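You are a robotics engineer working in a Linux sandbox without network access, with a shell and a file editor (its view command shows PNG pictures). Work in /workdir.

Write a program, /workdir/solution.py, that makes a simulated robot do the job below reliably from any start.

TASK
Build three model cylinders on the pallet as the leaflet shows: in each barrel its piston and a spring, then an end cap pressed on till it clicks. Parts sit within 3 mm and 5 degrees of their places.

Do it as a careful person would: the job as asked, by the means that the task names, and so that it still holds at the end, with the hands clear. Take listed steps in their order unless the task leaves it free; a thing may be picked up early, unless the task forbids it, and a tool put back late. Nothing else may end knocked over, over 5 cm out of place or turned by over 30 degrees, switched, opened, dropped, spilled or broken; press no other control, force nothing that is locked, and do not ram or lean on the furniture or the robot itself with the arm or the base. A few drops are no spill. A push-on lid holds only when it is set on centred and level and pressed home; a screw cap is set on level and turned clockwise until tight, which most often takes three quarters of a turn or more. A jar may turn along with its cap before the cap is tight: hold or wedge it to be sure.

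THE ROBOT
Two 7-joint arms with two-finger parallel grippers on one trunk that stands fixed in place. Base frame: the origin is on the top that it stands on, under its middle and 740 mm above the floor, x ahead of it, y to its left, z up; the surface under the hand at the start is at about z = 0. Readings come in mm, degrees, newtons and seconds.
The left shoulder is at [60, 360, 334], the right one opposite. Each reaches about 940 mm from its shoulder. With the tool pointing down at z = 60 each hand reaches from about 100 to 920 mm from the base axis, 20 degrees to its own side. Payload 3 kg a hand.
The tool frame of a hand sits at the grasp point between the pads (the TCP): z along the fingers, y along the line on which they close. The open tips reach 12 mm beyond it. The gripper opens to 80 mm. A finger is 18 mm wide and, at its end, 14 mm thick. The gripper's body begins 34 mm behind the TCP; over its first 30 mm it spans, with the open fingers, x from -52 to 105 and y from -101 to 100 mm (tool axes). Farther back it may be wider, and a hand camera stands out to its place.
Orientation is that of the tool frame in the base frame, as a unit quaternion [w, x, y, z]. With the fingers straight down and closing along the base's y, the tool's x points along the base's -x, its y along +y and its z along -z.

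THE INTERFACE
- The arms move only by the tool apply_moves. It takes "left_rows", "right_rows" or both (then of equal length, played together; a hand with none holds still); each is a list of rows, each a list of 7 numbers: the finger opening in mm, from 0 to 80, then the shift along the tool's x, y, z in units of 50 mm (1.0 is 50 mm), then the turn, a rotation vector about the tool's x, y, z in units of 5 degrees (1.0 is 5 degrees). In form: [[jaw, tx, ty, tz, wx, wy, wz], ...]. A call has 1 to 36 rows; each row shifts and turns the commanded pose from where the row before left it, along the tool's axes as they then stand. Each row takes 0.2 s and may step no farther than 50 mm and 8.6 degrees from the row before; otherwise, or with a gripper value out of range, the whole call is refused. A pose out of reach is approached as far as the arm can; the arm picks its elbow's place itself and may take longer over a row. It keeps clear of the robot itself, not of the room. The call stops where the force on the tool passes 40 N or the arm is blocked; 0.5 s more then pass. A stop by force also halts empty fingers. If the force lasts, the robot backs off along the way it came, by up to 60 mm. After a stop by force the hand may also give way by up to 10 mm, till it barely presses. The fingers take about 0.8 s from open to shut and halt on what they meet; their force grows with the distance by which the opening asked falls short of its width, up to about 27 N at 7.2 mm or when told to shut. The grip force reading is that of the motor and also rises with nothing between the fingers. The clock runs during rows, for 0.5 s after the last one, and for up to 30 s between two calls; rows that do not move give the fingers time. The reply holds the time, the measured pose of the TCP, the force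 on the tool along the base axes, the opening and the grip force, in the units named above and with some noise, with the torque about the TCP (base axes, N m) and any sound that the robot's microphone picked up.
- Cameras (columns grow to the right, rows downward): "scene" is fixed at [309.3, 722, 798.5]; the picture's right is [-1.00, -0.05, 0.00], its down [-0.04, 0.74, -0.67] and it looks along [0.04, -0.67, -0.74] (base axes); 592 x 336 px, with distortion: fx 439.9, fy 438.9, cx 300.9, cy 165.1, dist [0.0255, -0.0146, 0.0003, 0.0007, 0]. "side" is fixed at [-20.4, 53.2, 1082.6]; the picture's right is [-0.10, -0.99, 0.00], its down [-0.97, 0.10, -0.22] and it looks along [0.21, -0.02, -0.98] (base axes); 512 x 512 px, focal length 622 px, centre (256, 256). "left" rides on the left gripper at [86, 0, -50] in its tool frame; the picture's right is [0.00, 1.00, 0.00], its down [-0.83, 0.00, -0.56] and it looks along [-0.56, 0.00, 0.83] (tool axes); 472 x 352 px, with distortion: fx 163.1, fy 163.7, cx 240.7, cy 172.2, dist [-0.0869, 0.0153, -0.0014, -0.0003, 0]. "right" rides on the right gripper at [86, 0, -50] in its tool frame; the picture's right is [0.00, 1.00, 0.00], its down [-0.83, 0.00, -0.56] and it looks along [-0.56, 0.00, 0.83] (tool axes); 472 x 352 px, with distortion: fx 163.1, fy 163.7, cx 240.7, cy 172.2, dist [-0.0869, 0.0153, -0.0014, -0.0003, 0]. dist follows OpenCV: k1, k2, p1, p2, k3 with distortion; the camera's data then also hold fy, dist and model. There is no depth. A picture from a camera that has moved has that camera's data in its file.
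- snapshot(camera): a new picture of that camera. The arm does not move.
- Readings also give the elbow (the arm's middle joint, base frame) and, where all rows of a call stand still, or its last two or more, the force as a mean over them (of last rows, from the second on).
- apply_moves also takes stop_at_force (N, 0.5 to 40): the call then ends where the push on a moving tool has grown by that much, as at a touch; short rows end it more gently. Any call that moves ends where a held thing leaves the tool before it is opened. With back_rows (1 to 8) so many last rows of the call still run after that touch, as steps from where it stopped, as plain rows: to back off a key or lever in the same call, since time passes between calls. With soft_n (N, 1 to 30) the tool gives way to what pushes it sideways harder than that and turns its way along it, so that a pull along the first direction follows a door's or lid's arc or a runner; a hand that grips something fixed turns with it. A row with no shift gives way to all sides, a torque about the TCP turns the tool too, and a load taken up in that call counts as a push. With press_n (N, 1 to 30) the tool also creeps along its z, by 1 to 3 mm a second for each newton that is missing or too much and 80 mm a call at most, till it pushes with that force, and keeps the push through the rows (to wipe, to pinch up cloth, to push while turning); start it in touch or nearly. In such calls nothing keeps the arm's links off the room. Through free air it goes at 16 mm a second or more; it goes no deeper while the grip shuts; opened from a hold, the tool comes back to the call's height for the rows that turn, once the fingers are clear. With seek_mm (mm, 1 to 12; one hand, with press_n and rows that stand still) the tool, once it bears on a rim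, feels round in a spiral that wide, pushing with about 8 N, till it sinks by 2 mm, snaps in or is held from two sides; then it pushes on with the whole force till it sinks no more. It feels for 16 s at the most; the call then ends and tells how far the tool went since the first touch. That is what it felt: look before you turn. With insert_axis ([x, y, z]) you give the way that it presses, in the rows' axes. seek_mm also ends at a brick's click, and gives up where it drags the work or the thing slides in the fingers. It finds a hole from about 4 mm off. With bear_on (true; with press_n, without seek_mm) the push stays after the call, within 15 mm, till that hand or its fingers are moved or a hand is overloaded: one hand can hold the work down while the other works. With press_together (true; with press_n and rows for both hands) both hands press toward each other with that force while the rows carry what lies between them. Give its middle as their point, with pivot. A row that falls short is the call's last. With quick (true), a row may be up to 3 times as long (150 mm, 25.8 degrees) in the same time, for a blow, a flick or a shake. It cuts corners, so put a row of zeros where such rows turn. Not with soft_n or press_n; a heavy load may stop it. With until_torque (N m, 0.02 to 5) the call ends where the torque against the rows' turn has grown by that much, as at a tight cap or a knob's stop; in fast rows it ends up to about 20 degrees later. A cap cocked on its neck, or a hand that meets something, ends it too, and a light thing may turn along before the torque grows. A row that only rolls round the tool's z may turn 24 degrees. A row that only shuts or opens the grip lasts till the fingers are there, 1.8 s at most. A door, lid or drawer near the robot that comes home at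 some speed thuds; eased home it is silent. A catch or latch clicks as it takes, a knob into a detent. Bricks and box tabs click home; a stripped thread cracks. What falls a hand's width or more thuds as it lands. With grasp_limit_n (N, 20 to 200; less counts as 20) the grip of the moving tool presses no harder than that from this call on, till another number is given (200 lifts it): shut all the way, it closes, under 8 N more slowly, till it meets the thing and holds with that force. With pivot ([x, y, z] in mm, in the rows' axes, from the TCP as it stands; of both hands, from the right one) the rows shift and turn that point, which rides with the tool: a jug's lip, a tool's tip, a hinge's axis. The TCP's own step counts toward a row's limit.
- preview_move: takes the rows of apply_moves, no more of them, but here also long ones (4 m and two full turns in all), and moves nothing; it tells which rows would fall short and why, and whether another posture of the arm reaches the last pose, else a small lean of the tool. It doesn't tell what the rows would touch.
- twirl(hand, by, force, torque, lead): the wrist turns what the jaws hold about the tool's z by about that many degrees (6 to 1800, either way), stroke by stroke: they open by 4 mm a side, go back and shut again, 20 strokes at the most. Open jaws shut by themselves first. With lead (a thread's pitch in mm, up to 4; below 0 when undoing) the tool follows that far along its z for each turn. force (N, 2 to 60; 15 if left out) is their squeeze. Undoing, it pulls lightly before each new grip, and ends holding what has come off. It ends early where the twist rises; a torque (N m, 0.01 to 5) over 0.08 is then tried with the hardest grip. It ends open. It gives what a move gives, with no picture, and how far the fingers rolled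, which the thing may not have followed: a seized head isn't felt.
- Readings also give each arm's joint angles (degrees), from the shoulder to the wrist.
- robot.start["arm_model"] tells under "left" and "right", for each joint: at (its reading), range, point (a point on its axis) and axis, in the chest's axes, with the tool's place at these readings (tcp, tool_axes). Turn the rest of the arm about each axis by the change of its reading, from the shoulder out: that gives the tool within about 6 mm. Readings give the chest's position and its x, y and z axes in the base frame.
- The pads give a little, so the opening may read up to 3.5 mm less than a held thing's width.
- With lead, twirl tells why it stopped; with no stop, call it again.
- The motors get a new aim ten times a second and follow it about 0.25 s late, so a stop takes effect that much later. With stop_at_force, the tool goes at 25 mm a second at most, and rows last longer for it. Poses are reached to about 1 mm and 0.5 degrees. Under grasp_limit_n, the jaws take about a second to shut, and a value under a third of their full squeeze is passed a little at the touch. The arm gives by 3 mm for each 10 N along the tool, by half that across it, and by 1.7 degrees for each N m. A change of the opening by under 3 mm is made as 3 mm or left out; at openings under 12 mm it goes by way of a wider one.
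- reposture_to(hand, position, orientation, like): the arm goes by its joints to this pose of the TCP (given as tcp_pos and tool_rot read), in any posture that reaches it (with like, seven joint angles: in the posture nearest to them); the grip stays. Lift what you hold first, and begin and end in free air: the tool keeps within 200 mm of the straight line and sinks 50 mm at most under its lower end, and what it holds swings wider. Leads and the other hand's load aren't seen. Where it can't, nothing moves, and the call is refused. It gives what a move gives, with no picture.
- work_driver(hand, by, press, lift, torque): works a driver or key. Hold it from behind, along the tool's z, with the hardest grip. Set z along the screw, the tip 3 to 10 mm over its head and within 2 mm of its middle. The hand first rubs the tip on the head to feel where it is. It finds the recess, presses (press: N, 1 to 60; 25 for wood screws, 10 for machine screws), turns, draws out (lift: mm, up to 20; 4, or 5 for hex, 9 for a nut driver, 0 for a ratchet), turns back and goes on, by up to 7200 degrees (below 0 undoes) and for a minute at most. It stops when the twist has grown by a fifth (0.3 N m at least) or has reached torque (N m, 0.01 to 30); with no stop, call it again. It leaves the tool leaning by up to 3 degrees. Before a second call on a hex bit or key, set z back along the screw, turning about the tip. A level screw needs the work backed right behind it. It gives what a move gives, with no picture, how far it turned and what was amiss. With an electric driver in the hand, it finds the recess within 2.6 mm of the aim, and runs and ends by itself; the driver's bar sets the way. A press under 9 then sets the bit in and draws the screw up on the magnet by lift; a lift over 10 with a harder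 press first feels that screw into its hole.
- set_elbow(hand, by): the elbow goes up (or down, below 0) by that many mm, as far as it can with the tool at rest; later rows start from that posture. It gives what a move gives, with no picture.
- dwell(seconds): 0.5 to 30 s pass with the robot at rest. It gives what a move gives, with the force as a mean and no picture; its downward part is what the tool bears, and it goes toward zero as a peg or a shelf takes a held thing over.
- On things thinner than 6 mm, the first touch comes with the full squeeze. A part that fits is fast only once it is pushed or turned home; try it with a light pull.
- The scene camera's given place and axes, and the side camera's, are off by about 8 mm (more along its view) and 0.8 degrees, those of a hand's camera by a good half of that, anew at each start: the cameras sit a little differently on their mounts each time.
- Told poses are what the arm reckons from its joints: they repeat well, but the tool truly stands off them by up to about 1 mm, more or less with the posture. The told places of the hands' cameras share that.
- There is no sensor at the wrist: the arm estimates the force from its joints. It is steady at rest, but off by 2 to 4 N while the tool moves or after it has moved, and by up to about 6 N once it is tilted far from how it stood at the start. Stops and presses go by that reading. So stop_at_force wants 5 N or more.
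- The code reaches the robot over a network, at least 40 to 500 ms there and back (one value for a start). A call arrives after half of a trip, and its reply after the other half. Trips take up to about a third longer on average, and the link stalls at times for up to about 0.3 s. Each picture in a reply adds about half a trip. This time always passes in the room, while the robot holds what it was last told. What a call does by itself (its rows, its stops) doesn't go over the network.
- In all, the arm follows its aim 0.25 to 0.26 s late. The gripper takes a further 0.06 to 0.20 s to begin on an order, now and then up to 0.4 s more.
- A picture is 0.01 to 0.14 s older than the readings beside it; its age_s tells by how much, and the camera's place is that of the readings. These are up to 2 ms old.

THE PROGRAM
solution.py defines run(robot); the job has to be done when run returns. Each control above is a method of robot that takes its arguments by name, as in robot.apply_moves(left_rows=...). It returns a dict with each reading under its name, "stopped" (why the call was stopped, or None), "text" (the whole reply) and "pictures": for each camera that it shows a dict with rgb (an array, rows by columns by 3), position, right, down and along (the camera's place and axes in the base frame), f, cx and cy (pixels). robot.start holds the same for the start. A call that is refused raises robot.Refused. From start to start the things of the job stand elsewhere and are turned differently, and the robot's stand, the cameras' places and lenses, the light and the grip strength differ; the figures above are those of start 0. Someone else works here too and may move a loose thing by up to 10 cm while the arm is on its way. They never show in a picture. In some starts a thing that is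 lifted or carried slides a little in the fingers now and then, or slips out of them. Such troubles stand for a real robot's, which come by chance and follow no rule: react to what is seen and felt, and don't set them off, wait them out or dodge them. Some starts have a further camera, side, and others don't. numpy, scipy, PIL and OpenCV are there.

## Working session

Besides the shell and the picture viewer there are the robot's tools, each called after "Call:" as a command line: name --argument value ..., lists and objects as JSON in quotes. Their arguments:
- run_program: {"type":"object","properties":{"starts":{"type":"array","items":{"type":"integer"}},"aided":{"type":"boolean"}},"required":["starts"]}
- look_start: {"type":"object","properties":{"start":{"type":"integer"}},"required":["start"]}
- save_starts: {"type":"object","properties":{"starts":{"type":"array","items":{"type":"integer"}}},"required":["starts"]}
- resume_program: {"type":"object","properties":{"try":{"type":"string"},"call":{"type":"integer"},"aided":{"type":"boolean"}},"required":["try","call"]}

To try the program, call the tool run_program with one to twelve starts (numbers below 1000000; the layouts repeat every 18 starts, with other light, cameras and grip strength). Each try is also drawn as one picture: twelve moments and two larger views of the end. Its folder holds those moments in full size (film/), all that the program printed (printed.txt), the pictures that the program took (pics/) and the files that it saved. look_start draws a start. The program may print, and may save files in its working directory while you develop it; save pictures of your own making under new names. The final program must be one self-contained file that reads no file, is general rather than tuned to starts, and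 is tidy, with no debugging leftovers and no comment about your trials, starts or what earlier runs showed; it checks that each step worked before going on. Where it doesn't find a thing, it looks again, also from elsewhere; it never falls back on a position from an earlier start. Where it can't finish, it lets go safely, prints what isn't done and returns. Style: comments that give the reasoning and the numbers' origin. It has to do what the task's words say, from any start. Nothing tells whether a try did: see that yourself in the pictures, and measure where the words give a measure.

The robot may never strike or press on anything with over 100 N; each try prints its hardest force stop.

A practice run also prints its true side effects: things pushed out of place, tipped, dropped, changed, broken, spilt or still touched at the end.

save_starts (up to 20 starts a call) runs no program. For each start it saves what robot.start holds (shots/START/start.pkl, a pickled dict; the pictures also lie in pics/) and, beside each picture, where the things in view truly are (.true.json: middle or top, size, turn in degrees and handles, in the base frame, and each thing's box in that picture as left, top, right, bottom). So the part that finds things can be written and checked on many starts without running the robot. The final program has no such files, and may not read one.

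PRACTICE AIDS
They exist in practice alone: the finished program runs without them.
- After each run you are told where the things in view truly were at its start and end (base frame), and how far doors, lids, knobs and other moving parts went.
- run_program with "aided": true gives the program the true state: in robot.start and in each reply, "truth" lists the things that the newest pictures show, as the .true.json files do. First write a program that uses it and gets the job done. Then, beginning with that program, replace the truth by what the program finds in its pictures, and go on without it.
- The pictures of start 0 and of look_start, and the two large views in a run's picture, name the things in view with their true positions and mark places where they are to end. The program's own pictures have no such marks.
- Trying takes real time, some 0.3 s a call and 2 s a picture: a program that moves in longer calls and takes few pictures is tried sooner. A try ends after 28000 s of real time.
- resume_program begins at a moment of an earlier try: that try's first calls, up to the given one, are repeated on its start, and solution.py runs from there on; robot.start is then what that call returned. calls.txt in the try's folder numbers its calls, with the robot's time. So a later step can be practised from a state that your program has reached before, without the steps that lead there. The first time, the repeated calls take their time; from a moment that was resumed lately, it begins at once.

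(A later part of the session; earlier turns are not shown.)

```bash
cd /workdir && cat src/45_pilot.py src/90_log.py src/95_slip.py; cat dev/c1.txt dev/c2.txt
```

```text
class Pilot:
    """Brings the hands from place to place. Only one arm is out at a time."""

    def __init__(self, arms, room):
        self.arms, self.room = arms, room

    @staticmethod
    def ready_pose(arm):
        """High over the arm's own side, well above the leaflet."""
        return Pose(flat(arm.shoulder) + [380, 0, 370], 0.0, 0.0)

    def way(self, arm, goal, *onward):
        """A free path to the goal and on that the robot's own check passes, or None."""
        paths = ([*path, *onward] for path in islice(self.room.routes(arm, goal), 5))
        return next(filter(arm.allows, paths), None)

    def travel(self, arm, goal, *onward):
        """Go to the goal and on through further poses; False if there is no way."""
        arm.raise_elbow()
        path = self.way(arm, goal, *onward)
        if path:
            arm.follow(path)
        return bool(path)

    def reach(self, arm, goal, *onward):
        if not self.travel(arm, goal, *onward):
            raise Hindered

    def overhead(self, arm, point, pose, heights):
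        """Bring the camera straight above the point, else the hand near `pose`.

        From above, a wrong idea of heights doesn't shift what is measured.
        At a negative pitch the camera would not see straight down.
        """
        for height in heights:
            above = aimed(flat(point), pose.yaw, max(pose.pitch, 0)).at_height(height)
            if self.room.strain(arm, above) < 1 and self.travel(arm, above):
                return
        self.reach(arm, pose.backed(70))

    def withdraw(self, arm):
        """Bring the hand to its ready pose, from wherever it is.

        Close to the robot's own feet the way up may be barred till the hand
        has moved a little aside.
        """
        ready = self.ready_pose(arm)
        for aside in ((0, 0, 0), (0, 0, 60), (60, 0, 20), (0, 60, 20), (0, -60, 20)):
            nudge = [arm.pose, arm.pose.shifted(aside)]
            with suppress(Hindered):
                if any(aside) and self.room.is_free(arm, nudge) and arm.allows(nudge):
                    arm.follow(nudge)
                if self.travel(arm, ready):
                    break
        if arm.elbow_is_out or np.linalg.norm(arm.pos - ready.pos) > 10:
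            arm.reposture(ready)

    def recover(self):
        """After a mishap, draw the hand back the way it came and start afresh."""
        for arm in self.arms:
            if not arm.parked:
                with suppress(Hindered):
                    arm.follow([self.room.risen(arm.pose, 150)], step=20)
                self.withdraw(arm)

    def park(self, arm):
        """Stand the arm up over its own foot, out of the other's way."""
        if not arm.parked:
            self.withdraw(arm)
            high = flat(arm.shoulder) + [230, 50 * arm.side, 720]
            arm.follow([Pose(high, 12.0 * arm.side, -30.0)], step=48)
            arm.parked = True

    def use(self, arm):
        for other in self.arms:
            if other is not arm:
                self.park(other)
        if arm.parked:
            arm.follow([self.ready_pose(arm)], step=48)

    def in_turn(self):
        """Bring out each arm in turn, beginning with the one that is out."""
        for arm in sorted(self.arms, key=lambda arm: arm.parked):
            self.use(arm)
            yield arm

    def pictures(self, arm, poses):
        return [arm.look() for pose in poses if self.travel(arm, pose)]


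# --------------------------------------------------------------------------
# Choosing how to take and to put
# --------------------------------------------------------------------------

Grasp = namedtuple("Grasp", "arm part pose")
# A family of grasps: its pitches, the best first; for a lying part the hand's
# turns from across it; and the hold. Where room is short, a shallow hold keeps
# the hand higher, and a nip at the part's near edge keeps it farther back.
DEEP, SHALLOW, NIP = "deep", "shallow", "nip"
Style = namedtuple("Style", "pitches turns hold", defaults=((), DEEP))

# Fingers straight down are best. Near an arm's foot or the leaflet only a
# pitched hand fits. Beyond -29 and 53 degrees the camera or the plug would
# meet the table, unless the part is a tall one.
STRAIGHT = Style((0,))
LEANING = Style((8, -8, 15, -15))
ANY_PITCH = (0, 8, -8, 15, -15, 22, -22, 29, -29, 36, 42, 48, 53, 59, 65, 71, -36, -42)
STANDING_STYLES = (Style(ANY_PITCH[:5]), Style(ANY_PITCH[5:9]), Style(ANY_PITCH[9:11]),
                   Style(ANY_PITCH[11:13]), Style(ANY_PITCH[13:]),
                   Style(ANY_PITCH, hold=SHALLOW), Style(ANY_PITCH, hold=NIP))
# A fallen part is taken at one end of that range and stood up at the other,
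# for which the fingers have to close across it. Failing that, it is taken by
# its ends or even askew, and laid down in a better place.
UPRIGHTING = Style((53, 48, -29), (0, -8, 8))
FALLEN_STYLES = (UPRIGHTING, Style((42, -22), (0, -8, 8)), Style(ANY_PITCH, range(0, 360, 90)),
                 Style(ANY_PITCH, range(0, 360, 10), SHALLOW),
                 Style(ANY_PITCH, range(0, 360, 10), NIP))


def opening(part, pose):
    """The jaws' width on the way to a part: 7 mm to spare on each side."""
    closing = pose.rot[:, 1]
    if abs(part.axis @ closing) < 0.2 and (pose.pos - part.foot) @ part.axis > 12:
        return part.shape.width + 14
    return 2 * np.abs((part.hull() - pose.pos) @ closing).max() + 14


def letting_go(shape):
    return shape.width + 10


def grasp_pose(part, yaw, pitch, hold):
    """The pose for taking the part."""
    lean = abs(np.sin(np.radians(pitch)))
    back = turn_by(UP * yaw)[:, 0] * (1 if pitch > 0 else -1)   # level, from tips to wrist
    if part.lying:
        # Past the middle, the fingers clear a piston's disc. Their tips must
        # get under the line along which a round part is widest.
        point = part.foot + part.axis * part.height * 0.55
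        if hold == NIP:
            along = part.axis @ back
            point = part.middle + (np.sign(along) * part.axis * (part.height / 2 - 5)
                                   if abs(along) > 0.5 else back * (part.shape.width / 2 - 5))
        tips = point[2] - (tip_depth(pitch) if hold == DEEP else 2.5)
    else:
        point = part.middle + 5 * back * (hold == NIP)
        tips = {DEEP: part.lowest + part.shape.grip - 12, SHALLOW: part.highest - 7,
                NIP: part.highest - 7 - 12 * lean}[hold]
    # The pallet's height is known less well than the table's.
    height = max(tips, part.lowest + (2.5 if part.lowest < 5 else 5.5)) + tip_depth(pitch)
    # A pitched finger's lowest corner lies ahead of the TCP, so the TCP keeps
    # back to bring that corner to the point.
    return Pose(flat(point) + 11 * lean ** 2 * back + height * UP, yaw, pitch)


def grasp_poses(arm, part, pitch, style):
    """At turn 0 the hand points at a lying part's foot, so that tilting back raises its top."""
    turns = range(0, 360, 10)
    if part.lying:
        turns = bearing(part.axis) + 180 * (pitch < 0) + np.array(style.turns)
    return [grasp_pose(part, yaw, pitch, style.hold)
            for turn in turns for yaw in arm.windings(turn, part.foot)]


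class Planner:
    """Finds poses that the hand fits into and the arm takes with ease."""

    def __init__(self, arms, room):
        self.arms, self.room = arms, room
        self.failed = []        # (arm, pose)

    def failures(self, arm, pose):
        return sum(other is arm and np.linalg.norm(pose.pos - bad.pos) < 25
                   and abs(pose.yaw - bad.yaw) < 25 and abs(pose.pitch - bad.pitch) < 10
                   for other, bad in self.failed)

    def options(self, arm, poses, jaw, obstacles, held=None, least=CLEAR):
        """(cost, pose) for the best few of the poses, cheapest first."""
        rated = []
        for pose in poses:
            room = min(clearance(pose.backed(by), jaw, obstacles, held) for by in (0, 25, 70))
            failures = self.failures(arm, pose)
            if room >= least and failures < 3:
                twist = abs(pose.yaw - arm.azimuth(pose.pos) * 0.7)
                rated.append(((ROOMY - room) / 8 + twist / 150 + failures, pose))
        strained = ((cost, max(self.room.strain(arm, pose.backed(by)) for by in (0, 70)), pose)
                    for cost, pose in sorted(rated, key=first))
        easy = ((cost + strain, pose) for cost, strain, pose in strained if strain < 1)
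        return sorted(islice(easy, 6), key=first)

    def grasps(self, parts, arms, style, least=CLEAR, to_come=()):
        """The ways to take one of the parts, best first."""
        found = []
        for part, arm, pitch in product(parts, arms, style.pitches):
            if arm.radius(part.foot) < 900:
                poses = grasp_poses(arm, part, pitch, style)
                jaw = max((opening(part, pose) for pose in poses), default=0)
                # A part that lies on the pallet is in the way, so it goes first.
                effort = (arm.radius(part.foot) / 600 + 0.3 * arm.parked
                          + style.pitches.index(pitch) / 8 - 2 * (part.lowest > 5))
                obstacles = np.vstack([self.room.obstacles(but=[part]), *to_come])
                found += [(cost + effort, Grasp(arm, part, pose))
                          for cost, pose in self.options(arm, poses, jaw, obstacles, least=least)]
        return [grasp for _, grasp in sorted(found, key=first)]

    def hemmed_in(self):
        """The parts that no hand would get at with ease, once the cylinders stand."""
        room = self.room
        # 2 mm more than the usual balls, since a part may be seen a little elsewhere then.
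        cylinders = [balls(site.seated(room.pallet, kind).hull(), 3.5)
                     for site in room.sites for kind in site.kinds]
        return [part for part in room.loose
                if np.linalg.norm(part.foot - room.pallet.origin) < 230
                and not any(self.grasps([part], self.arms, style, to_come=cylinders)
                            for style in STANDING_STYLES if style.hold == DEEP)]

    def grasp_groups(self, site):
        """Groups of grasps for what the site wants; the later ones need more steps.

        Before anything is built, the parts that would be hemmed in are moved.
        """
        hemmed_in = [] if self.room.built() else self.hemmed_in()
        for style in STANDING_STYLES:
            yield self.grasps(hemmed_in, self.arms, style)
        parts = [part for part in self.room.loose if part.kind == site.wanted]
        standing = [part for part in parts if part.standing]
        fallen = [part for part in parts if not part.standing]
        builders = self.builders(site)
        for least in (CLEAR, TIGHT):
            for style in FALLEN_STYLES:
                yield self.grasps(fallen, self.arms, style, least)
            for style in (STRAIGHT, LEANING):
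                yield self.grasps(standing, builders, style, least)
            for style in STANDING_STYLES:
                yield self.grasps(standing, self.arms, style, least)

    def insertions(self, arm, site, pitch):
        """The hand's poses at the end of putting in what the site wants, best first."""
        part = site.seated(arm.pallet)
        # A spring is let go above its seat, when the tips are at the barrel's rim.
        tips = max(part.foot[2] + part.shape.grip - 12, RIM + 1 if site.parts else 0)
        pos = flat(part.foot) + UP * (tips + tip_depth(pitch))
        poses = [Pose(pos, yaw, pitch) for turn in range(0, 360, 15)
                 for yaw in arm.windings(turn + arm.pallet.yaw, pos)]
        obstacles = self.room.obstacles(but=site.parts)
        return [pose for _, pose in self.options(arm, poses, letting_go(part.shape), obstacles)]

    def builders(self, site):
        return [arm for arm in self.arms if self.insertions(arm, site, 0.0)]

    @staticmethod
    def resting_pitches(arm):
        """Pitches for setting the held part down, best first.

        Let go within 25 degrees of upright, any part settles on its foot; a
        cap does within 45. If the hand can't tilt that far, it had better lie
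        squarely than topple. The taller a part, the worse is a fall.
        """
        def cost(pitch):
            part = arm.held.moved(Pose(None, 0, pitch).rot, 0)
            tilt = abs(wrapped(pitch - arm.upright_pitch))
            fall = max(0, hand_depth(pitch) + 2.5 + part.lowest)
            steady = 45 if part.shape is CAP else 25
            return (min(tilt, steady + abs(tilt - 90), steady + 15 + abs(tilt - 180))
                    + fall * part.height / 12)

        if arm.holds_askew:
            return [arm.pose.pitch]
        return sorted([np.clip(arm.upright_pitch, -42, 60), *range(-42, 61, 6)], key=cost)

    def free_spots(self, arm, takers):
        """Open places on the table that one of the takers reaches well, nearest first.

        They keep away from the arms' feet, and from where the part came from.
        """
        obstacles = self.room.obstacles()
        spots = lattice((140, -500, 0), (400, 0, 0), (0, 1000, 0), spacing=35)
        spots = [spot for spot in spots
                 if min(other.radius(spot) for other in self.arms) > 300
                 and any(370 < taker.radius(spot) < 780 for taker in takers)
                 and np.linalg.norm(spot - flat(arm.pos)) > 80
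                 and (np.linalg.norm(obstacles[:, :2] - spot[:2], axis=1)
                      - obstacles[:, 3]).min() > 55]
        return sorted(spots, key=lambda spot: np.linalg.norm(spot - flat(arm.pos)))

    def set_downs(self, arm, site):
        """(pose, Part as it will rest) for places from where the part can go on."""
        held, obstacles = arm.held, self.room.obstacles()
        builders = self.builders(site) or self.arms
        for pitch in self.resting_pitches(arm)[:4]:
            upright = (Pose(None, 0, pitch).rot @ held.axis)[2] > 0.7
            takers, style = (builders, STRAIGHT) if upright else (self.arms, UPRIGHTING)
            for spot in self.free_spots(arm, takers)[:30]:
                poses = []
                for turn in range(0, 360, 20):
                    part = held.moved(Pose(None, turn, pitch).rot, 0)
                    pos = spot - flat(part.middle) + UP * max(-part.lowest, hand_depth(pitch) + 2.5)
                    poses += [Pose(pos, yaw, pitch) for yaw in arm.windings(turn, spot)]
                for _, pose in self.options(arm, poses, letting_go(held.shape), obstacles, held)[:2]:
                    axis = max(resting_axes(held.shape), key=lambda axis: axis @ pose.rot @ held.axis)
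                    resting = Part(held.kind, spot, axis).resting_at(spot)
                    if self.grasps([resting], takers, style):
                        yield pose, resting
# ---- practice only: logging
import pickle, sys, time, traceback
np.set_printoptions(suppress=True, precision=1, linewidth=200)
LOG = []; _F = []; NCALL = [0]; TRUTH = [None]
NAMES = {'red cylinder barrel': 'red barrel', 'black cylinder barrel': 'black barrel', 'silver cylinder barrel': 'silver barrel', 'brass rod piston': 'brass piston', 'nylon rod piston': 'nylon piston', 'return spring': 'spring', 'cylinder end cap': 'cap'}
def note(*a):
    if not _F: _F.append(open('log.txt', 'w'))
    print(f'[{NCALL[0]}]', *[round(float(x), 2) if isinstance(x, float) else x for x in a], file=_F[0], flush=True)
def nearest(part, truth):
    T = [t for t in truth or [] if NAMES.get(t['name']) == part.kind]
    if not T: return 'no truth'
    t = min(T, key=lambda t: np.linalg.norm(part.middle - t['centre']))
    return f"err {part.middle - t['centre']} tilt {t['tilt']}"
class Spy:
    def __init__(s, robot): s._r = robot; s.start = robot.start; s.Refused = robot.Refused; s.truth = robot.start.get('truth')
    def __getattr__(s, name):
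        f = getattr(s._r, name)
        def call(**kw):
            try: r = f(**kw)
            except s.Refused as e: note('EVENT refused', name, e); raise
            NCALL[0] += 1
            if NCALL[0] > 2200: raise RuntimeError('call cap')
            if name == 'snapshot': s.truth = TRUTH[0] = r.get('truth')
            if name == 'preview_move':
                if 'fall short' in r['text']: note('  preview', r['text'][:150])
            elif name != 'snapshot':
                h = kw.get('hand') or ('left' if 'left_rows' in kw else 'right')
                heard = [l for l in r['text'].split('\n') if l.startswith('heard')]
                note('  ', name[:5], h[0], len(kw.get(h + '_rows', [])), r[h + '_tcp_pos'], 'F', r[h + '_force'], 'w', r[h + '_grip_width'], 'q', [int(q) for q in r[h + '_joint angles']], 't', r['time'], (r['stopped'] or '')[:110], heard or '')
                if heard and 'snap' not in heard[0] or r['stopped'] and 'as much as was asked' not in r['stopped']: note('EVENT', (r['stopped'] or '')[:90], heard)
                if name == 'reposture_to': note('EVENT reposture')
            return r
        return call
_vinit = View.__init__
def vinit(v, picture, arm):
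    _vinit(v, picture, arm); v.truth = arm.robot.truth
    f = sys._getframe(2); tag = f.f_code.co_name
    if tag in ('pictures', '<listcomp>'): tag = f.f_back.f_code.co_name
    pic = dict(picture); pic['rgb'] = cv2.imencode('.png', np.ascontiguousarray(pic['rgb'][..., ::-1]))[1]
    held = arm.held and (arm.held.kind, arm.held.foot, arm.held.axis)
    part = f.f_locals.get('part'); site = f.f_locals.get('site')
    LOG.append(dict(tag=tag, call=NCALL[0], arm=arm.name, pic=pic, pos=arm.pos, rot=arm.rot, width=arm.read('grip_width'), truth=v.truth, held=held, fix=arm.lens_fix.copy(),
                    part=part and (part.kind, part.foot.copy(), part.axis.copy()), site=site and (site.offset, [(p.kind, p.foot.copy()) for p in site.parts])))
    v.index = len(LOG) - 1
    note('   look', v.index, tag)
View.__init__ = vinit
def wrap(owner, name, before=None, after=None):
    f = owner[name] if isinstance(owner, dict) else getattr(owner, name)
    static = not isinstance(owner, dict) and isinstance(owner.__dict__[name], staticmethod)
    def g(*a):
        if before: before(*a)
        r = f(*a)
        if after: after(r, *a)
        return r
    if isinstance(owner, dict): owner[name] = g
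    else: setattr(owner, name, staticmethod(g) if static else g)
G = globals()
def searched(r, j):
    truth = [t for e in LOG[-40:] for t in e['truth'] or []]
    errs = [(round(float(min([np.linalg.norm(p.middle - t['centre']) for t in truth if NAMES.get(t['name']) == p.kind], default=99)), 1), p.kind) for p in j.room.loose]
    note('STEP found', len(j.room.loose), 'view', len(LOG), 'worst', sorted(errs)[-1:], 'missing', dict(j.unfound), 'strays', [(p.kind, p.middle, p.axis) for p in j.room.loose if not p.standing or p.lowest > 5])
wrap(Job, 'search', before=lambda j: note('STEP search from view', len(LOG)), after=searched)
wrap(G, 'recognise', after=lambda r, v, g, room, c: note('STEP examine', g.kind, g.middle, g.axis, 'views', v and v[0].index, len(v), '->', *((r.middle, r.axis, float(close_merit(v, r)), nearest(r, [t for w in v for t in w.truth or []])) if r else ('refuted', nearest(g, [t for w in v for t in w.truth or []])))))
wrap(G, 'fit_camera', after=lambda r, v, p: note('STEP camera', len(v), r[0], r[1].origin, 'share', float(r[2])))
wrap(G, 'find_leaflet', after=lambda r, v: note('STEP leaflet', r and (r.origin, round(float(r.yaw), 1))))
wrap(G, 'sight_part', after=lambda r, v, p: note(*(('  sight', p.kind, r.foot, 'moved', r.foot - p.foot, nearest(r, v[-1].truth)) if r else ('EVENT unseen', p.kind, p.middle, nearest(p, v[-1].truth)))))
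def held_after(r, v, h):
    note('EVENT slid' if abs(r.foot[2] - h.foot[2]) > 1 or r.axis @ h.axis < 0.999 else '  held', h.kind, r.foot - h.foot, r.axis, nearest(r.moved(v.tool_rot, v.tool_pos), v.truth))
wrap(G, 'sight_held', after=held_after)
wrap(G, 'shows_seated', after=lambda r, v, p: note('STEP seated' if r else 'EVENT not seated', p.kind, float(seated_score(v, p)), nearest(p, v.truth)))
wrap(Job, 'pick', before=lambda j, a, p, pose: note('STEP pick', p.kind, p.middle, p.axis if not p.standing else '', a.name, int(pose.yaw), pose.pitch))
wrap(Job, 'put_down', before=lambda j, a, s: note('STEP put_down', a.held.kind, float(a.upright_pitch)))
wrap(Job, 'release', before=lambda j, a, s: note('STEP release pitch', float(a.pose.pitch), a.pos) if a.pos[2] < 60 else 0)
wrap(Job, 'lower', after=lambda r, a, s, e: note('  lowered' if r else 'EVENT missed', s.kind, a.carried().foot))
wrap(Job, 'press_cap', after=lambda r, j, s: note('STEP clicked' if s.clicked else 'EVENT no click'))
wrap(Job, 'seek_dropped', before=lambda j, s: note('EVENT lost', s.wanted))
def recover_note(p):
    if sys.exc_info()[0] not in (None, Lost): note('EVENT hindered', [f'{f.name}:{f.lineno}' for f in traceback.extract_tb(sys.exc_info()[2]) if f.name != 'g'])
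    else: note('EVENT recover')
wrap(Pilot, 'recover', before=recover_note)
_run = run
def run(robot):
    t = time.time()
    try: _run(Spy(robot))
    except Exception:
        note('EVENT crash', traceback.format_exc()); print(traceback.format_exc()[-150:])
    finally:
        pickle.dump(LOG, open('log.pkl', 'wb')); note('STEP real', time.time() - t, 'cpu', time.process_time())
# ---- practice only: let go of the held part on the way, to try the recovery
_play = Arm.play; RNG = []; DROPS = [0]
def play(arm, rows, **options):
    if not RNG: RNG.append(np.random.default_rng(int(arm.robot.start['pictures']['scene']['rgb'].sum())))
    rng = RNG[0]
    if arm.held and not options and len(rows) > 2 and DROPS[0] < 4 and rng.random() < (0.2 if len(rows) > 6 else 0.05):
        DROPS[0] += 1
        k = int(rng.integers(1, len(rows))); held = arm.held
        jaw = held.shape.width + 12
        opened = [[jaw, *row[1:]] for row in rows[k:k + 2]]
        arm.held = None
        _play(arm, rows[:k] + opened + [[jaw, 0, 0, 0, 0, 0, 0]] * 2)
        note('EVENT DROPPED', held.kind, arm.pos)
        raise Lost
    return _play(arm, rows, **options)
Arm.play = play
13 brass piston [114.  -7.   9.] [ 1.  -0.2 -0.2] None None 19
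9 spring [217.  72.   8.] [0. 0. 1.] None None 28
6 silver barrel [499.  74.  18.] [0.9 0.4 0. ] None None 21
7 cap [149. 313.   6.] [0. 0. 1.] 20 ('left', array([160., 307.,  17.]), -30, 53) 12
13 brass piston [ 22. -59.  22.] [0. 0. 1.] 34 ('left', array([ 33., -68.,  38.]), -40, 71) 35
3 cap [518. 316.   6.] [0. 0. 1.] None None 28
17 spring [220.  85.   8.] [0. 0. 1.] None None 32
13 brass piston [ 61. -24.  22.] [0. 0. 1.] 34 ('left', array([ 68., -37.,  38.]), -60, 71) 37
0 spring [538. -11.   8.] [0. 0. 1.] None None 23
5 black barrel [ 516. -183.   18.] [-0.8 -0.5  0. ] None None 17
7 cap [146. 402.   6.] [0. 0. 1.] None None 25
15 spring [122. 433.   8.] [0. 0. 1.] None None 27
1 nylon piston [87. -1. 22.] [0. 0. 1.] None None 42
5 brass piston [93. -9.  9.] [ 0.1  1.  -0.2] None None 16
13 brass piston [113.  -0.   9.] [ 0.6  0.8 -0.2] None None 14
12 black barrel [559. -58.  18.] [-0.9  0.5  0. ] None None 21
8 spring [216. -36.   8.] [0. 0. 1.] None None 31
16 brass piston [97. 41.  9.] [ 0.9  0.4 -0.2] 11 ('right', array([115.,  55.,  18.]), 65, 53) 9
13 spring [142. -21.   8.] [-0.8  0.7  0. ] None None 14
3 nylon piston [103.  27.   9.] [-0.7 -0.7 -0.2] 11 ('right', array([118.,  42.,  25.]), 225, -36) 7
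```

```bash
cd /workdir && sed -n 1,380p src/20_vision.py
```

```text
# --------------------------------------------------------------------------
# Pictures
# --------------------------------------------------------------------------
#
# Things are found by their edges, since glare and the hand's own shadow
# change colours a lot. An outline is an array (n, 2, 3) of short strokes,
# each from a point on an edge to another a little way along it.

def blurred(image, sigma):
    return cv2.GaussianBlur(image, (0, 0), sigma)


def sample(image, pixels):
    """The image's values at an array (..., 2) of places between its pixels."""
    places = pixels.reshape(-1, 2).astype(np.float32)
    count = len(places)
    # OpenCV wants a map of under 32767 rows and columns.
    places = np.resize(places, (count // 256 + 1, 256, 2))
    values = cv2.remap(image, places, None, cv2.INTER_LINEAR)
    values = values.reshape(-1, *image.shape[2:])[:count]
    return values.reshape(pixels.shape[:-1] + image.shape[2:])


class View:
    """A picture from a hand's camera.

    The camera sits a few mm and up to a degree off its told place. The arm's
    `lens_fix` holds that error: a shift and a turn in the camera's axes.
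    """

    def __init__(self, picture, arm):
        self.arm, self.tool_pos, self.tool_rot = arm, arm.pos, arm.rot
        self.told_pos = np.array(picture["position"], float)
        self.told_rot = np.array([picture[axis] for axis in ("right", "down", "along")]).T
        self.focal = np.array([picture["f"], picture.get("fy", picture["f"])])
        self.centre = np.array([picture["cx"], picture["cy"]])
        self.dist = np.array(picture.get("dist", np.zeros(5)), float)
        self.rgb = picture["rgb"].astype(np.float32)
        self.usable = np.zeros(self.rgb.shape[:2], np.uint8)
        self.usable[3:-3, 3:-3] = 1
        for low, high in hand_boxes(arm.read("grip_width"))[SEEN_BOXES]:
            corners = np.array(list(product(*zip(low, high))))
            self.mask(corners @ self.tool_rot.T + self.tool_pos)

    def camera(self, fix=None):
        fix = self.arm.lens_fix if fix is None else fix
        return self.told_pos + self.told_rot @ fix[:3], self.told_rot @ turn_by(fix[3:])

    @property
    def eye(self):
        return self.camera()[0]

    def project(self, points, fix=None):
        """The pixels of points (..., 3); those behind the camera land outside."""
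        eye, rot = self.camera(fix)
        x, y, depth = np.moveaxis((points - eye) @ rot, -1, 0)
        # Beyond the picture's corners the lens formula folds back on itself.
        depth = np.maximum(depth, np.hypot(x, y) / 2.6 + 1e-6)
        x, y = x / depth, y / depth
        k1, k2, p1, p2, k3 = self.dist
        r2 = x * x + y * y
        gain = 1 + r2 * (k1 + r2 * (k2 + r2 * k3)) + 2 * (p1 * y + p2 * x)
        return np.stack([x * gain + p2 * r2, y * gain + p1 * r2], -1) * self.focal + self.centre

    def on_plane(self, pixels, height):
        """Where the rays of pixels (n, 2) meet a level plane."""
        eye, rot = self.camera()
        ideal = (pixels - self.centre) / self.focal
        ideal = cv2.undistortPoints(ideal[:, None], np.eye(3), self.dist)[:, 0]
        rays = np.c_[ideal, np.ones(len(ideal))] @ rot.T
        return eye + rays * (height - eye[2]) / np.minimum(rays[:, 2:], -1e-3)

    def mask(self, corners):
        """Leave out the part of the picture that a convex thing hides."""
        # The lens bends straight edges, so points along them are needed too.
        points = np.linspace(corners[:, None], corners, 12).reshape(-1, 3)
        hull = cv2.convexHull(self.project(points).round().astype(np.int32))
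        cv2.fillConvexPoly(self.usable, hull, 0)

    def without(self, points):
        """A twin of this view in which a convex thing is masked."""
        twin = copy(self)
        twin.usable = self.usable.copy()
        twin.mask(points)
        return twin

    def repeats(self, old):
        """Whether both were taken from one place. Poses repeat to about 3 mm and 1 degree."""
        return (self.arm is old.arm and np.linalg.norm(self.tool_pos - old.tool_pos) < 8
                and np.linalg.norm(turn_of(self.tool_rot @ old.tool_rot.T)) < 3)

    def since(self, old):
        """A twin of this view without the edges that the old one has as well."""
        pixels = np.indices(self.usable.shape)[::-1].reshape(2, -1).T
        then = sample(old.grain, old.project(self.on_plane(pixels, PALLET_TOP / 2)))
        shared = ((self.grain * then.reshape(self.grain.shape)).sum(2)
                  / ((self.grain ** 2).sum(2) + 1e-6))
        twin = copy(self)
        twin.grain, twin.soft = self.grain * np.clip(1 - shared, 0, 1)[..., None], {}
        return twin

    def shows(self, pixels):
        return sample(self.usable, pixels) > 0

    @cached_property
    def grain(self):
        """Per pixel, how clear an edge is there and twice its direction, as a vector.

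        Dividing by the contrast nearby makes faint and strong edges count
        alike, and keeps sharp what the lens has blurred.
        """
        tone = blurred(np.log(self.rgb + 30), 0.6)
        dx, dy = (cv2.Sobel(tone, -1, *order, scale=1 / 8) for order in ((1, 0), (0, 1)))
        xx, yy, xy = ((a * b).sum(2) for a, b in ((dx, dx), (dy, dy), (dx, dy)))
        noise = 12 * np.median(xx + yy) + 0.02 ** 2
        return np.dstack([xx - yy, 2 * xy]) / (blurred(xx + yy, 2) + noise)[..., None]

    def agreement(self, strokes, shifts, blur):
        """For each shift of the outline: its summed edge score, and the strokes in sight."""
        along = unit(np.diff(self.project(strokes), axis=1)[:, 0] + 1e-9)
        wanted = -np.c_[along[:, 0] ** 2 - along[:, 1] ** 2, 2 * along[:, 0] * along[:, 1]]
        pixels = self.project(strokes[:, 0] + shifts[:, None])
        if blur not in self.soft:
            self.soft[blur] = blurred(self.grain, blur)
        shown = self.shows(pixels)
        return ((sample(self.soft[blur], pixels) * wanted).sum(2) * shown).sum(1), shown.sum(1)

    @cached_property
    def soft(self):
        return {}

    @cached_property
    def smooth(self):
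        return blurred(self.rgb, 0.6)

    def edges(self, strokes, reach):
        """For strokes in pixels: the normal, the way along it to an edge, and a weight."""
        start, along = strokes[:, 0], unit(strokes[:, 1] - strokes[:, 0] + 1e-9)
        normal = along[:, ::-1] * [1, -1]
        steps = np.arange(-reach - 1, reach + 1.01, 0.5)
        across = start[:, None] + steps[:, None] * normal[:, None]
        profile = sum(sample(self.smooth, across + aside * along[:, None])
                      for aside in (-1, 0, 1)) / 3
        slope = np.linalg.norm(profile[:, 2:] - profile[:, :-2], axis=2)
        before, here, after, steps = slope[:, :-2], slope[:, 1:-1], slope[:, 2:], steps[2:-2]
        # A near edge wins over one that is twice as strong but far.
        merit = ((here >= before) & (here > after)) * np.sqrt(here) * np.exp(-(steps / reach) ** 2)
        best = np.arange(len(start)), merit.argmax(1)
        bend = np.minimum(before - 2 * here + after, -1e-6)
        way = (steps + 0.25 * (before - after) / bend)[best]
        # Sensor noise gives slopes of up to about 3 grey levels a pixel.
        weight = np.clip((here[best] - 3) / 10, 0, 1) * (merit[best] > 0)
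        weight *= self.shows(start) & self.shows(start + way[:, None] * normal)
        return normal, np.where(weight > 0, way, 0), weight


def best_shift(views, outline_for, shifts, blur):
    """(score, shift) for the shift that lays an outline best on the pictures' edges."""
    total, count = sum((np.array(view.agreement(outline_for(view), shifts, blur))
                        for view in views), np.zeros((2, len(shifts))))
    # A few strokes alone, at a picture's border, can agree by chance.
    scores = total / (count + 15)
    return scores.max(), shifts[scores.argmax()]


def refine(views, pixels_for, spread, reaches):
    """The parameters that put outlines on edges, and the share of strokes that fit.

    `pixels_for(view, parameters)` gives the strokes in pixels. The parameters
    start at zero, and `spread` tells how far each is expected to be off.
    """
    spread = np.asarray(spread, float)
    scaled = np.zeros(len(spread))
    for reach in reaches:
        rates, ways, weights, shown = [], [], [], 0
        for view in views:
            strokes = pixels_for(view, scaled * spread)
            normal, way, weight = view.edges(strokes, reach)
            nudged = [pixels_for(view, (scaled + nudge) * spread)[:, 0] - strokes[:, 0]
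                      for nudge in 0.01 * np.eye(len(spread))]
            rates.append((nudged * normal).sum(2).T / 0.01)
            ways.append(way)
            weights.append(weight)
            shown += view.shows(strokes[:, 0]).sum()
        rates, ways, weights = (np.concatenate(each) for each in (rates, ways, weights))
        step = np.zeros(len(spread))
        for _ in range(5):
            # Neighbouring strokes err together, so each counts as good to 1 px only.
            trust = weights / (1 + ((ways - rates @ step) / (reach / 4)) ** 2)
            step = np.linalg.solve((rates.T * trust) @ rates + np.eye(len(spread)),
                                   rates.T @ (trust * ways) - scaled)
        scaled += step
    fitting = (np.abs(ways - rates @ step) < 0.8) & (weights > 0.2)
    return scaled * spread, fitting.sum() / max(shown, 1)


def line_strokes(start, end, spacing):
    start, end = np.array(start, float), np.array(end, float)
    points = lattice(start, end - start, spacing=spacing)
    return np.stack([points, points + 0.5 * unit(end - start)], 1)


def ring_strokes(part, radius, height, count):
    points, out = part.ring(radius, height, count)
    return np.stack([points, points + 0.5 * np.cross(part.axis, out)], 1)


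def square(half, step):
    """Level shifts of up to `half` in x and y."""
    steps = np.arange(-half, half + step / 2, step)
    return np.array(list(product(steps, steps, [0.0])))


# --------------------------------------------------------------------------
# Finding the pallet and the leaflet
# --------------------------------------------------------------------------

def pallet_outline():
    """The edges of the pallet's top in its own frame: sides, strip and pockets."""
    x, y = PALLET_HALF
    lines = [((side * x, -62), (side * x, 62)) for side in (-1, 1)]
    lines += [((-38, side * y), (38, side * y)) for side in (-1, 1)]
    lines += [((edge, -21), (edge, 21)) for edge in STRIP_X]
    strokes = [line_strokes((*a, PALLET_TOP), (*b, PALLET_TOP), 4) for a, b in lines]
    for x, y in POCKETS:
        pocket = Part("cap", np.array([x, y, PALLET_TOP]))
        strokes.append(ring_strokes(pocket, POCKET_RADIUS, 0, 32))
    return np.vstack(strokes)


def strips(view):
    """A pallet Frame for each way to read an orange bar in the picture as its strip."""
    red, green, blue = np.moveaxis(view.smooth + 1, 2, 0)
    table = np.median((view.smooth + 1)[view.usable > 0], axis=0)
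    orange = ((green / red < 0.78 * table[1] / table[0]) & (green / red > 0.3)
              & (blue / green < 0.9 * table[2] / table[1]) & (red > 50) & (view.usable > 0))
    count, labels = cv2.connectedComponents(orange.astype(np.uint8))
    for label in range(1, count):
        pixels = np.argwhere(labels == label)[:, ::-1]
        if len(pixels) > 25:
            points = view.on_plane(pixels, PALLET_TOP)[:, :2].astype(np.float32)
            middle, sides, angle = cv2.minAreaRect(points)
            if 38 < max(sides) < 60 and min(sides) < 16:
                for yaw in angle + 90 * (sides[0] > sides[1]) + np.array([0, 180]):
                    origin = flat(middle) - turn_by(UP * yaw) @ [np.mean(STRIP_X), 0, 0]
                    yield Frame(origin, wrapped(yaw))


def align(views, outline, frame, half, step, turns, blur):
    """(score, Frame) for the best place of an outline near the given one."""
    tried = []
    for yaw in frame.yaw + np.array(turns):
        strokes = Frame(frame.origin, yaw).place(outline)
        score, shift = best_shift(views, lambda _: strokes, square(half, step), blur)
        tried.append((score, Frame(frame.origin + shift, yaw)))
    return max(tried, key=first)


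def find_pallet(views):
    """The pallet's Frame to a few mm, or None. The leaflet shows strips too,
    but no pallet's edges stand round them."""
    outline = pallet_outline()[::2]
    tried = [align([view], outline, frame, 6, 2, range(-6, 7, 3), 1.0)
             for view in views for frame in strips(view)]
    tried.sort(key=first, reverse=True)
    good = [frame for score, frame in tried if score > 0.5 * tried[0][0]]
    if not good or tried[0][0] < 0.3:
        return None
    alike = [frame for frame in good if np.linalg.norm(frame.origin - good[0].origin) < 30]
    return Frame(np.mean([frame.origin for frame in alike], 0), good[0].yaw)


def fit_camera(views, pallet):
    """(lens_fix, pallet Frame, share of edges that fit) from views of the pallet.

    The pallet stays put while the hand turns and tilts round it, so what
    moves from picture to picture is the camera's error.
    """
    outline = pallet_outline()

    def moved(by):
        return Frame(pallet.origin + [*by[6:8], 0], pallet.yaw + by[8])

    # Each picture is first matched alone, since at the start they disagree
    # by more than the distance between neighbouring edges. A camera that is
    # off along its view makes the pallet seem higher or lower in all of them.
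    tried = [[align([view], outline[::2], Frame(pallet.origin + rise * UP, pallet.yaw),
                    30, 3, (-3, 0, 3), 2.0) for view in views]
             for rise in range(-30, 31, 5)]
    matches = max(tried, key=lambda matches: sum(map(first, matches)))
    start = least_squares(
        lambda by: np.concatenate([by[:6] / [5, 5, 10, 0.5, 0.5, 0.5] * 3] + [
            (view.project(moved(by).place(outline[::8, 0]), by[:6])
             - view.project(match.place(outline[::8, 0]))).ravel()
            for view, (_, match) in zip(views, matches)]),
        np.zeros(9), loss="soft_l1", f_scale=2).x

    def pixels_for(view, by):
        return view.project(moved(start + by).place(outline), (start + by)[:6])

    by, share = refine(views, pixels_for, [8, 8, 8, 1, 1, 1, 10, 10, 3], (7, 5, 3.5, 2.5, 2, 2))
    return (start + by)[:6], moved(start + by), share


def find_leaflet(views):
    """The leaflet's Frame: first the line of its front edge, then its place along it."""
    front = line_strokes((0, -LEAFLET_HALF, 0), (0, LEAFLET_HALF, 0), 14)
    slopes = [line_strokes((0, y, 0), LEAFLET_RIDGE * 0.6 + (0, y, 0), 10)
              for y in (-LEAFLET_HALF, LEAFLET_HALF)]
    # The printed face begins 3 mm behind the board's foremost corner.
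    outline = np.vstack([front, *slopes]) + [3, 0, 0]
    across = line_strokes((0, -450, 0), (0, 450, 0), 14)
    # The table's own rear edge lies farther off than 660 mm.
    forward = np.arange(300, 660, 3)[:, None] * [1.0, 0, 0]
    lines = [(*best_shift(views, lambda _: across @ turn_by(UP * yaw).T, forward, 1.5), yaw)
             for yaw in np.arange(-45, 45.1, 1.5)]
    _, origin, yaw = max(lines, key=first)
    sideways = np.arange(-450, 450, 3)[:, None] * turn_by(UP * yaw)[:, 1]
    _, shift = best_shift(views, lambda _: Frame(origin, yaw).place(outline), sideways, 1.5)
    score, frame = align(views, outline, Frame(origin + shift, yaw), 8, 2, (-2, -1, 0, 1, 2), 1.0)
    return frame if score > 0.35 else None


# --------------------------------------------------------------------------
# Finding parts
# --------------------------------------------------------------------------

# Typical colours under any of the lights, as logarithms of the ratio of the
# part's red, green and blue to those of the table beside it.
TINTS = {
    "red barrel": (-0.25, -1.15, -1.05), "black barrel": (-1.4, -1.3, -1.15),
    "silver barrel": (0.0, 0.05, 0.2), "brass piston": (-0.3, -0.4, -1.1),
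    "nylon piston": (0.0, 0.05, 0.15), "spring": (-0.6, -0.55, -0.45),
    "cap": (-1.35, -0.5, 0.25),
}

# Edge scores: a part's own outline gets 0.65 to 1.3 from afar and 0.4 or more
# from close by, a wrong outline up to 0.5, the bare table under 0.2.
FOUND = 0.52
WORTH_A_LOOK = 0.25     # glare on a lying piston brings it down to 0.3
CONFIRMED = 0.48
STILL_THERE = 0.3
NEW = 0.2               # what is left of old edges scores under 0.18
# In a pocket, the rims of the layer below score well too. These values lie
# between the scores with and without the part.
SEATED = {BARREL: 0.5, PISTON: 0.53, SPRING: 0.08, CAP: 0.85}


def part_outline(part, eye, spacing):
    """The rims and flanks that can be seen from `eye`."""
    stack = part.shape.stack
    rims = part.shape.rims + (PISTON_FOOT,) * (part.shape is PISTON and part.lying)
    strokes = [ring_strokes(part, radius, height, int(2 * np.pi * radius / spacing) + 4)
               for radius, height in rims]
    aside = np.cross(part.axis, eye - part.foot)
    distance = np.linalg.norm(aside)
    for (radius, bottom, top), side in product(stack, (-1, 1)):
        if distance > 2 * radius + 20 and top - bottom > 3:
            # A flank is where the line of sight grazes the cylinder.
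            near = radius / distance
            flank = part.foot + near * (np.cross(aside, part.axis) * near
                                        + side * np.sqrt(1 - near ** 2) * aside)
            slant = np.linalg.norm(eye - part.foot) / distance
            strokes.append(line_strokes(flank + part.axis * (bottom + 1),
                                        flank + part.axis * (top - 1), spacing * slant))
    strokes = np.vstack(strokes)
    # A stroke is hidden if its ray to the eye runs 0.6 mm deep through the part.
    rays = strokes[:, :1] + unit(eye - strokes[:, :1]) * np.arange(2.5, 50, 1.5)[:, None]
    height = (rays - part.foot) @ part.axis
    off_axis = np.linalg.norm(np.cross(rays - part.foot, part.axis), axis=-1)
    inside = [(off_axis < radius - 0.6) & (bottom + 0.6 < height) & (height < top - 0.6)
              for radius, bottom, top in stack]
    return strokes[~np.any(inside, axis=(0, 2))]


def tint(views, part):
    """The colour where the part would be, in the terms of TINTS; None if unseen."""
    core = np.vstack([part.ring((radius + part.shape.bore) / 2, height, 8)[0]
```

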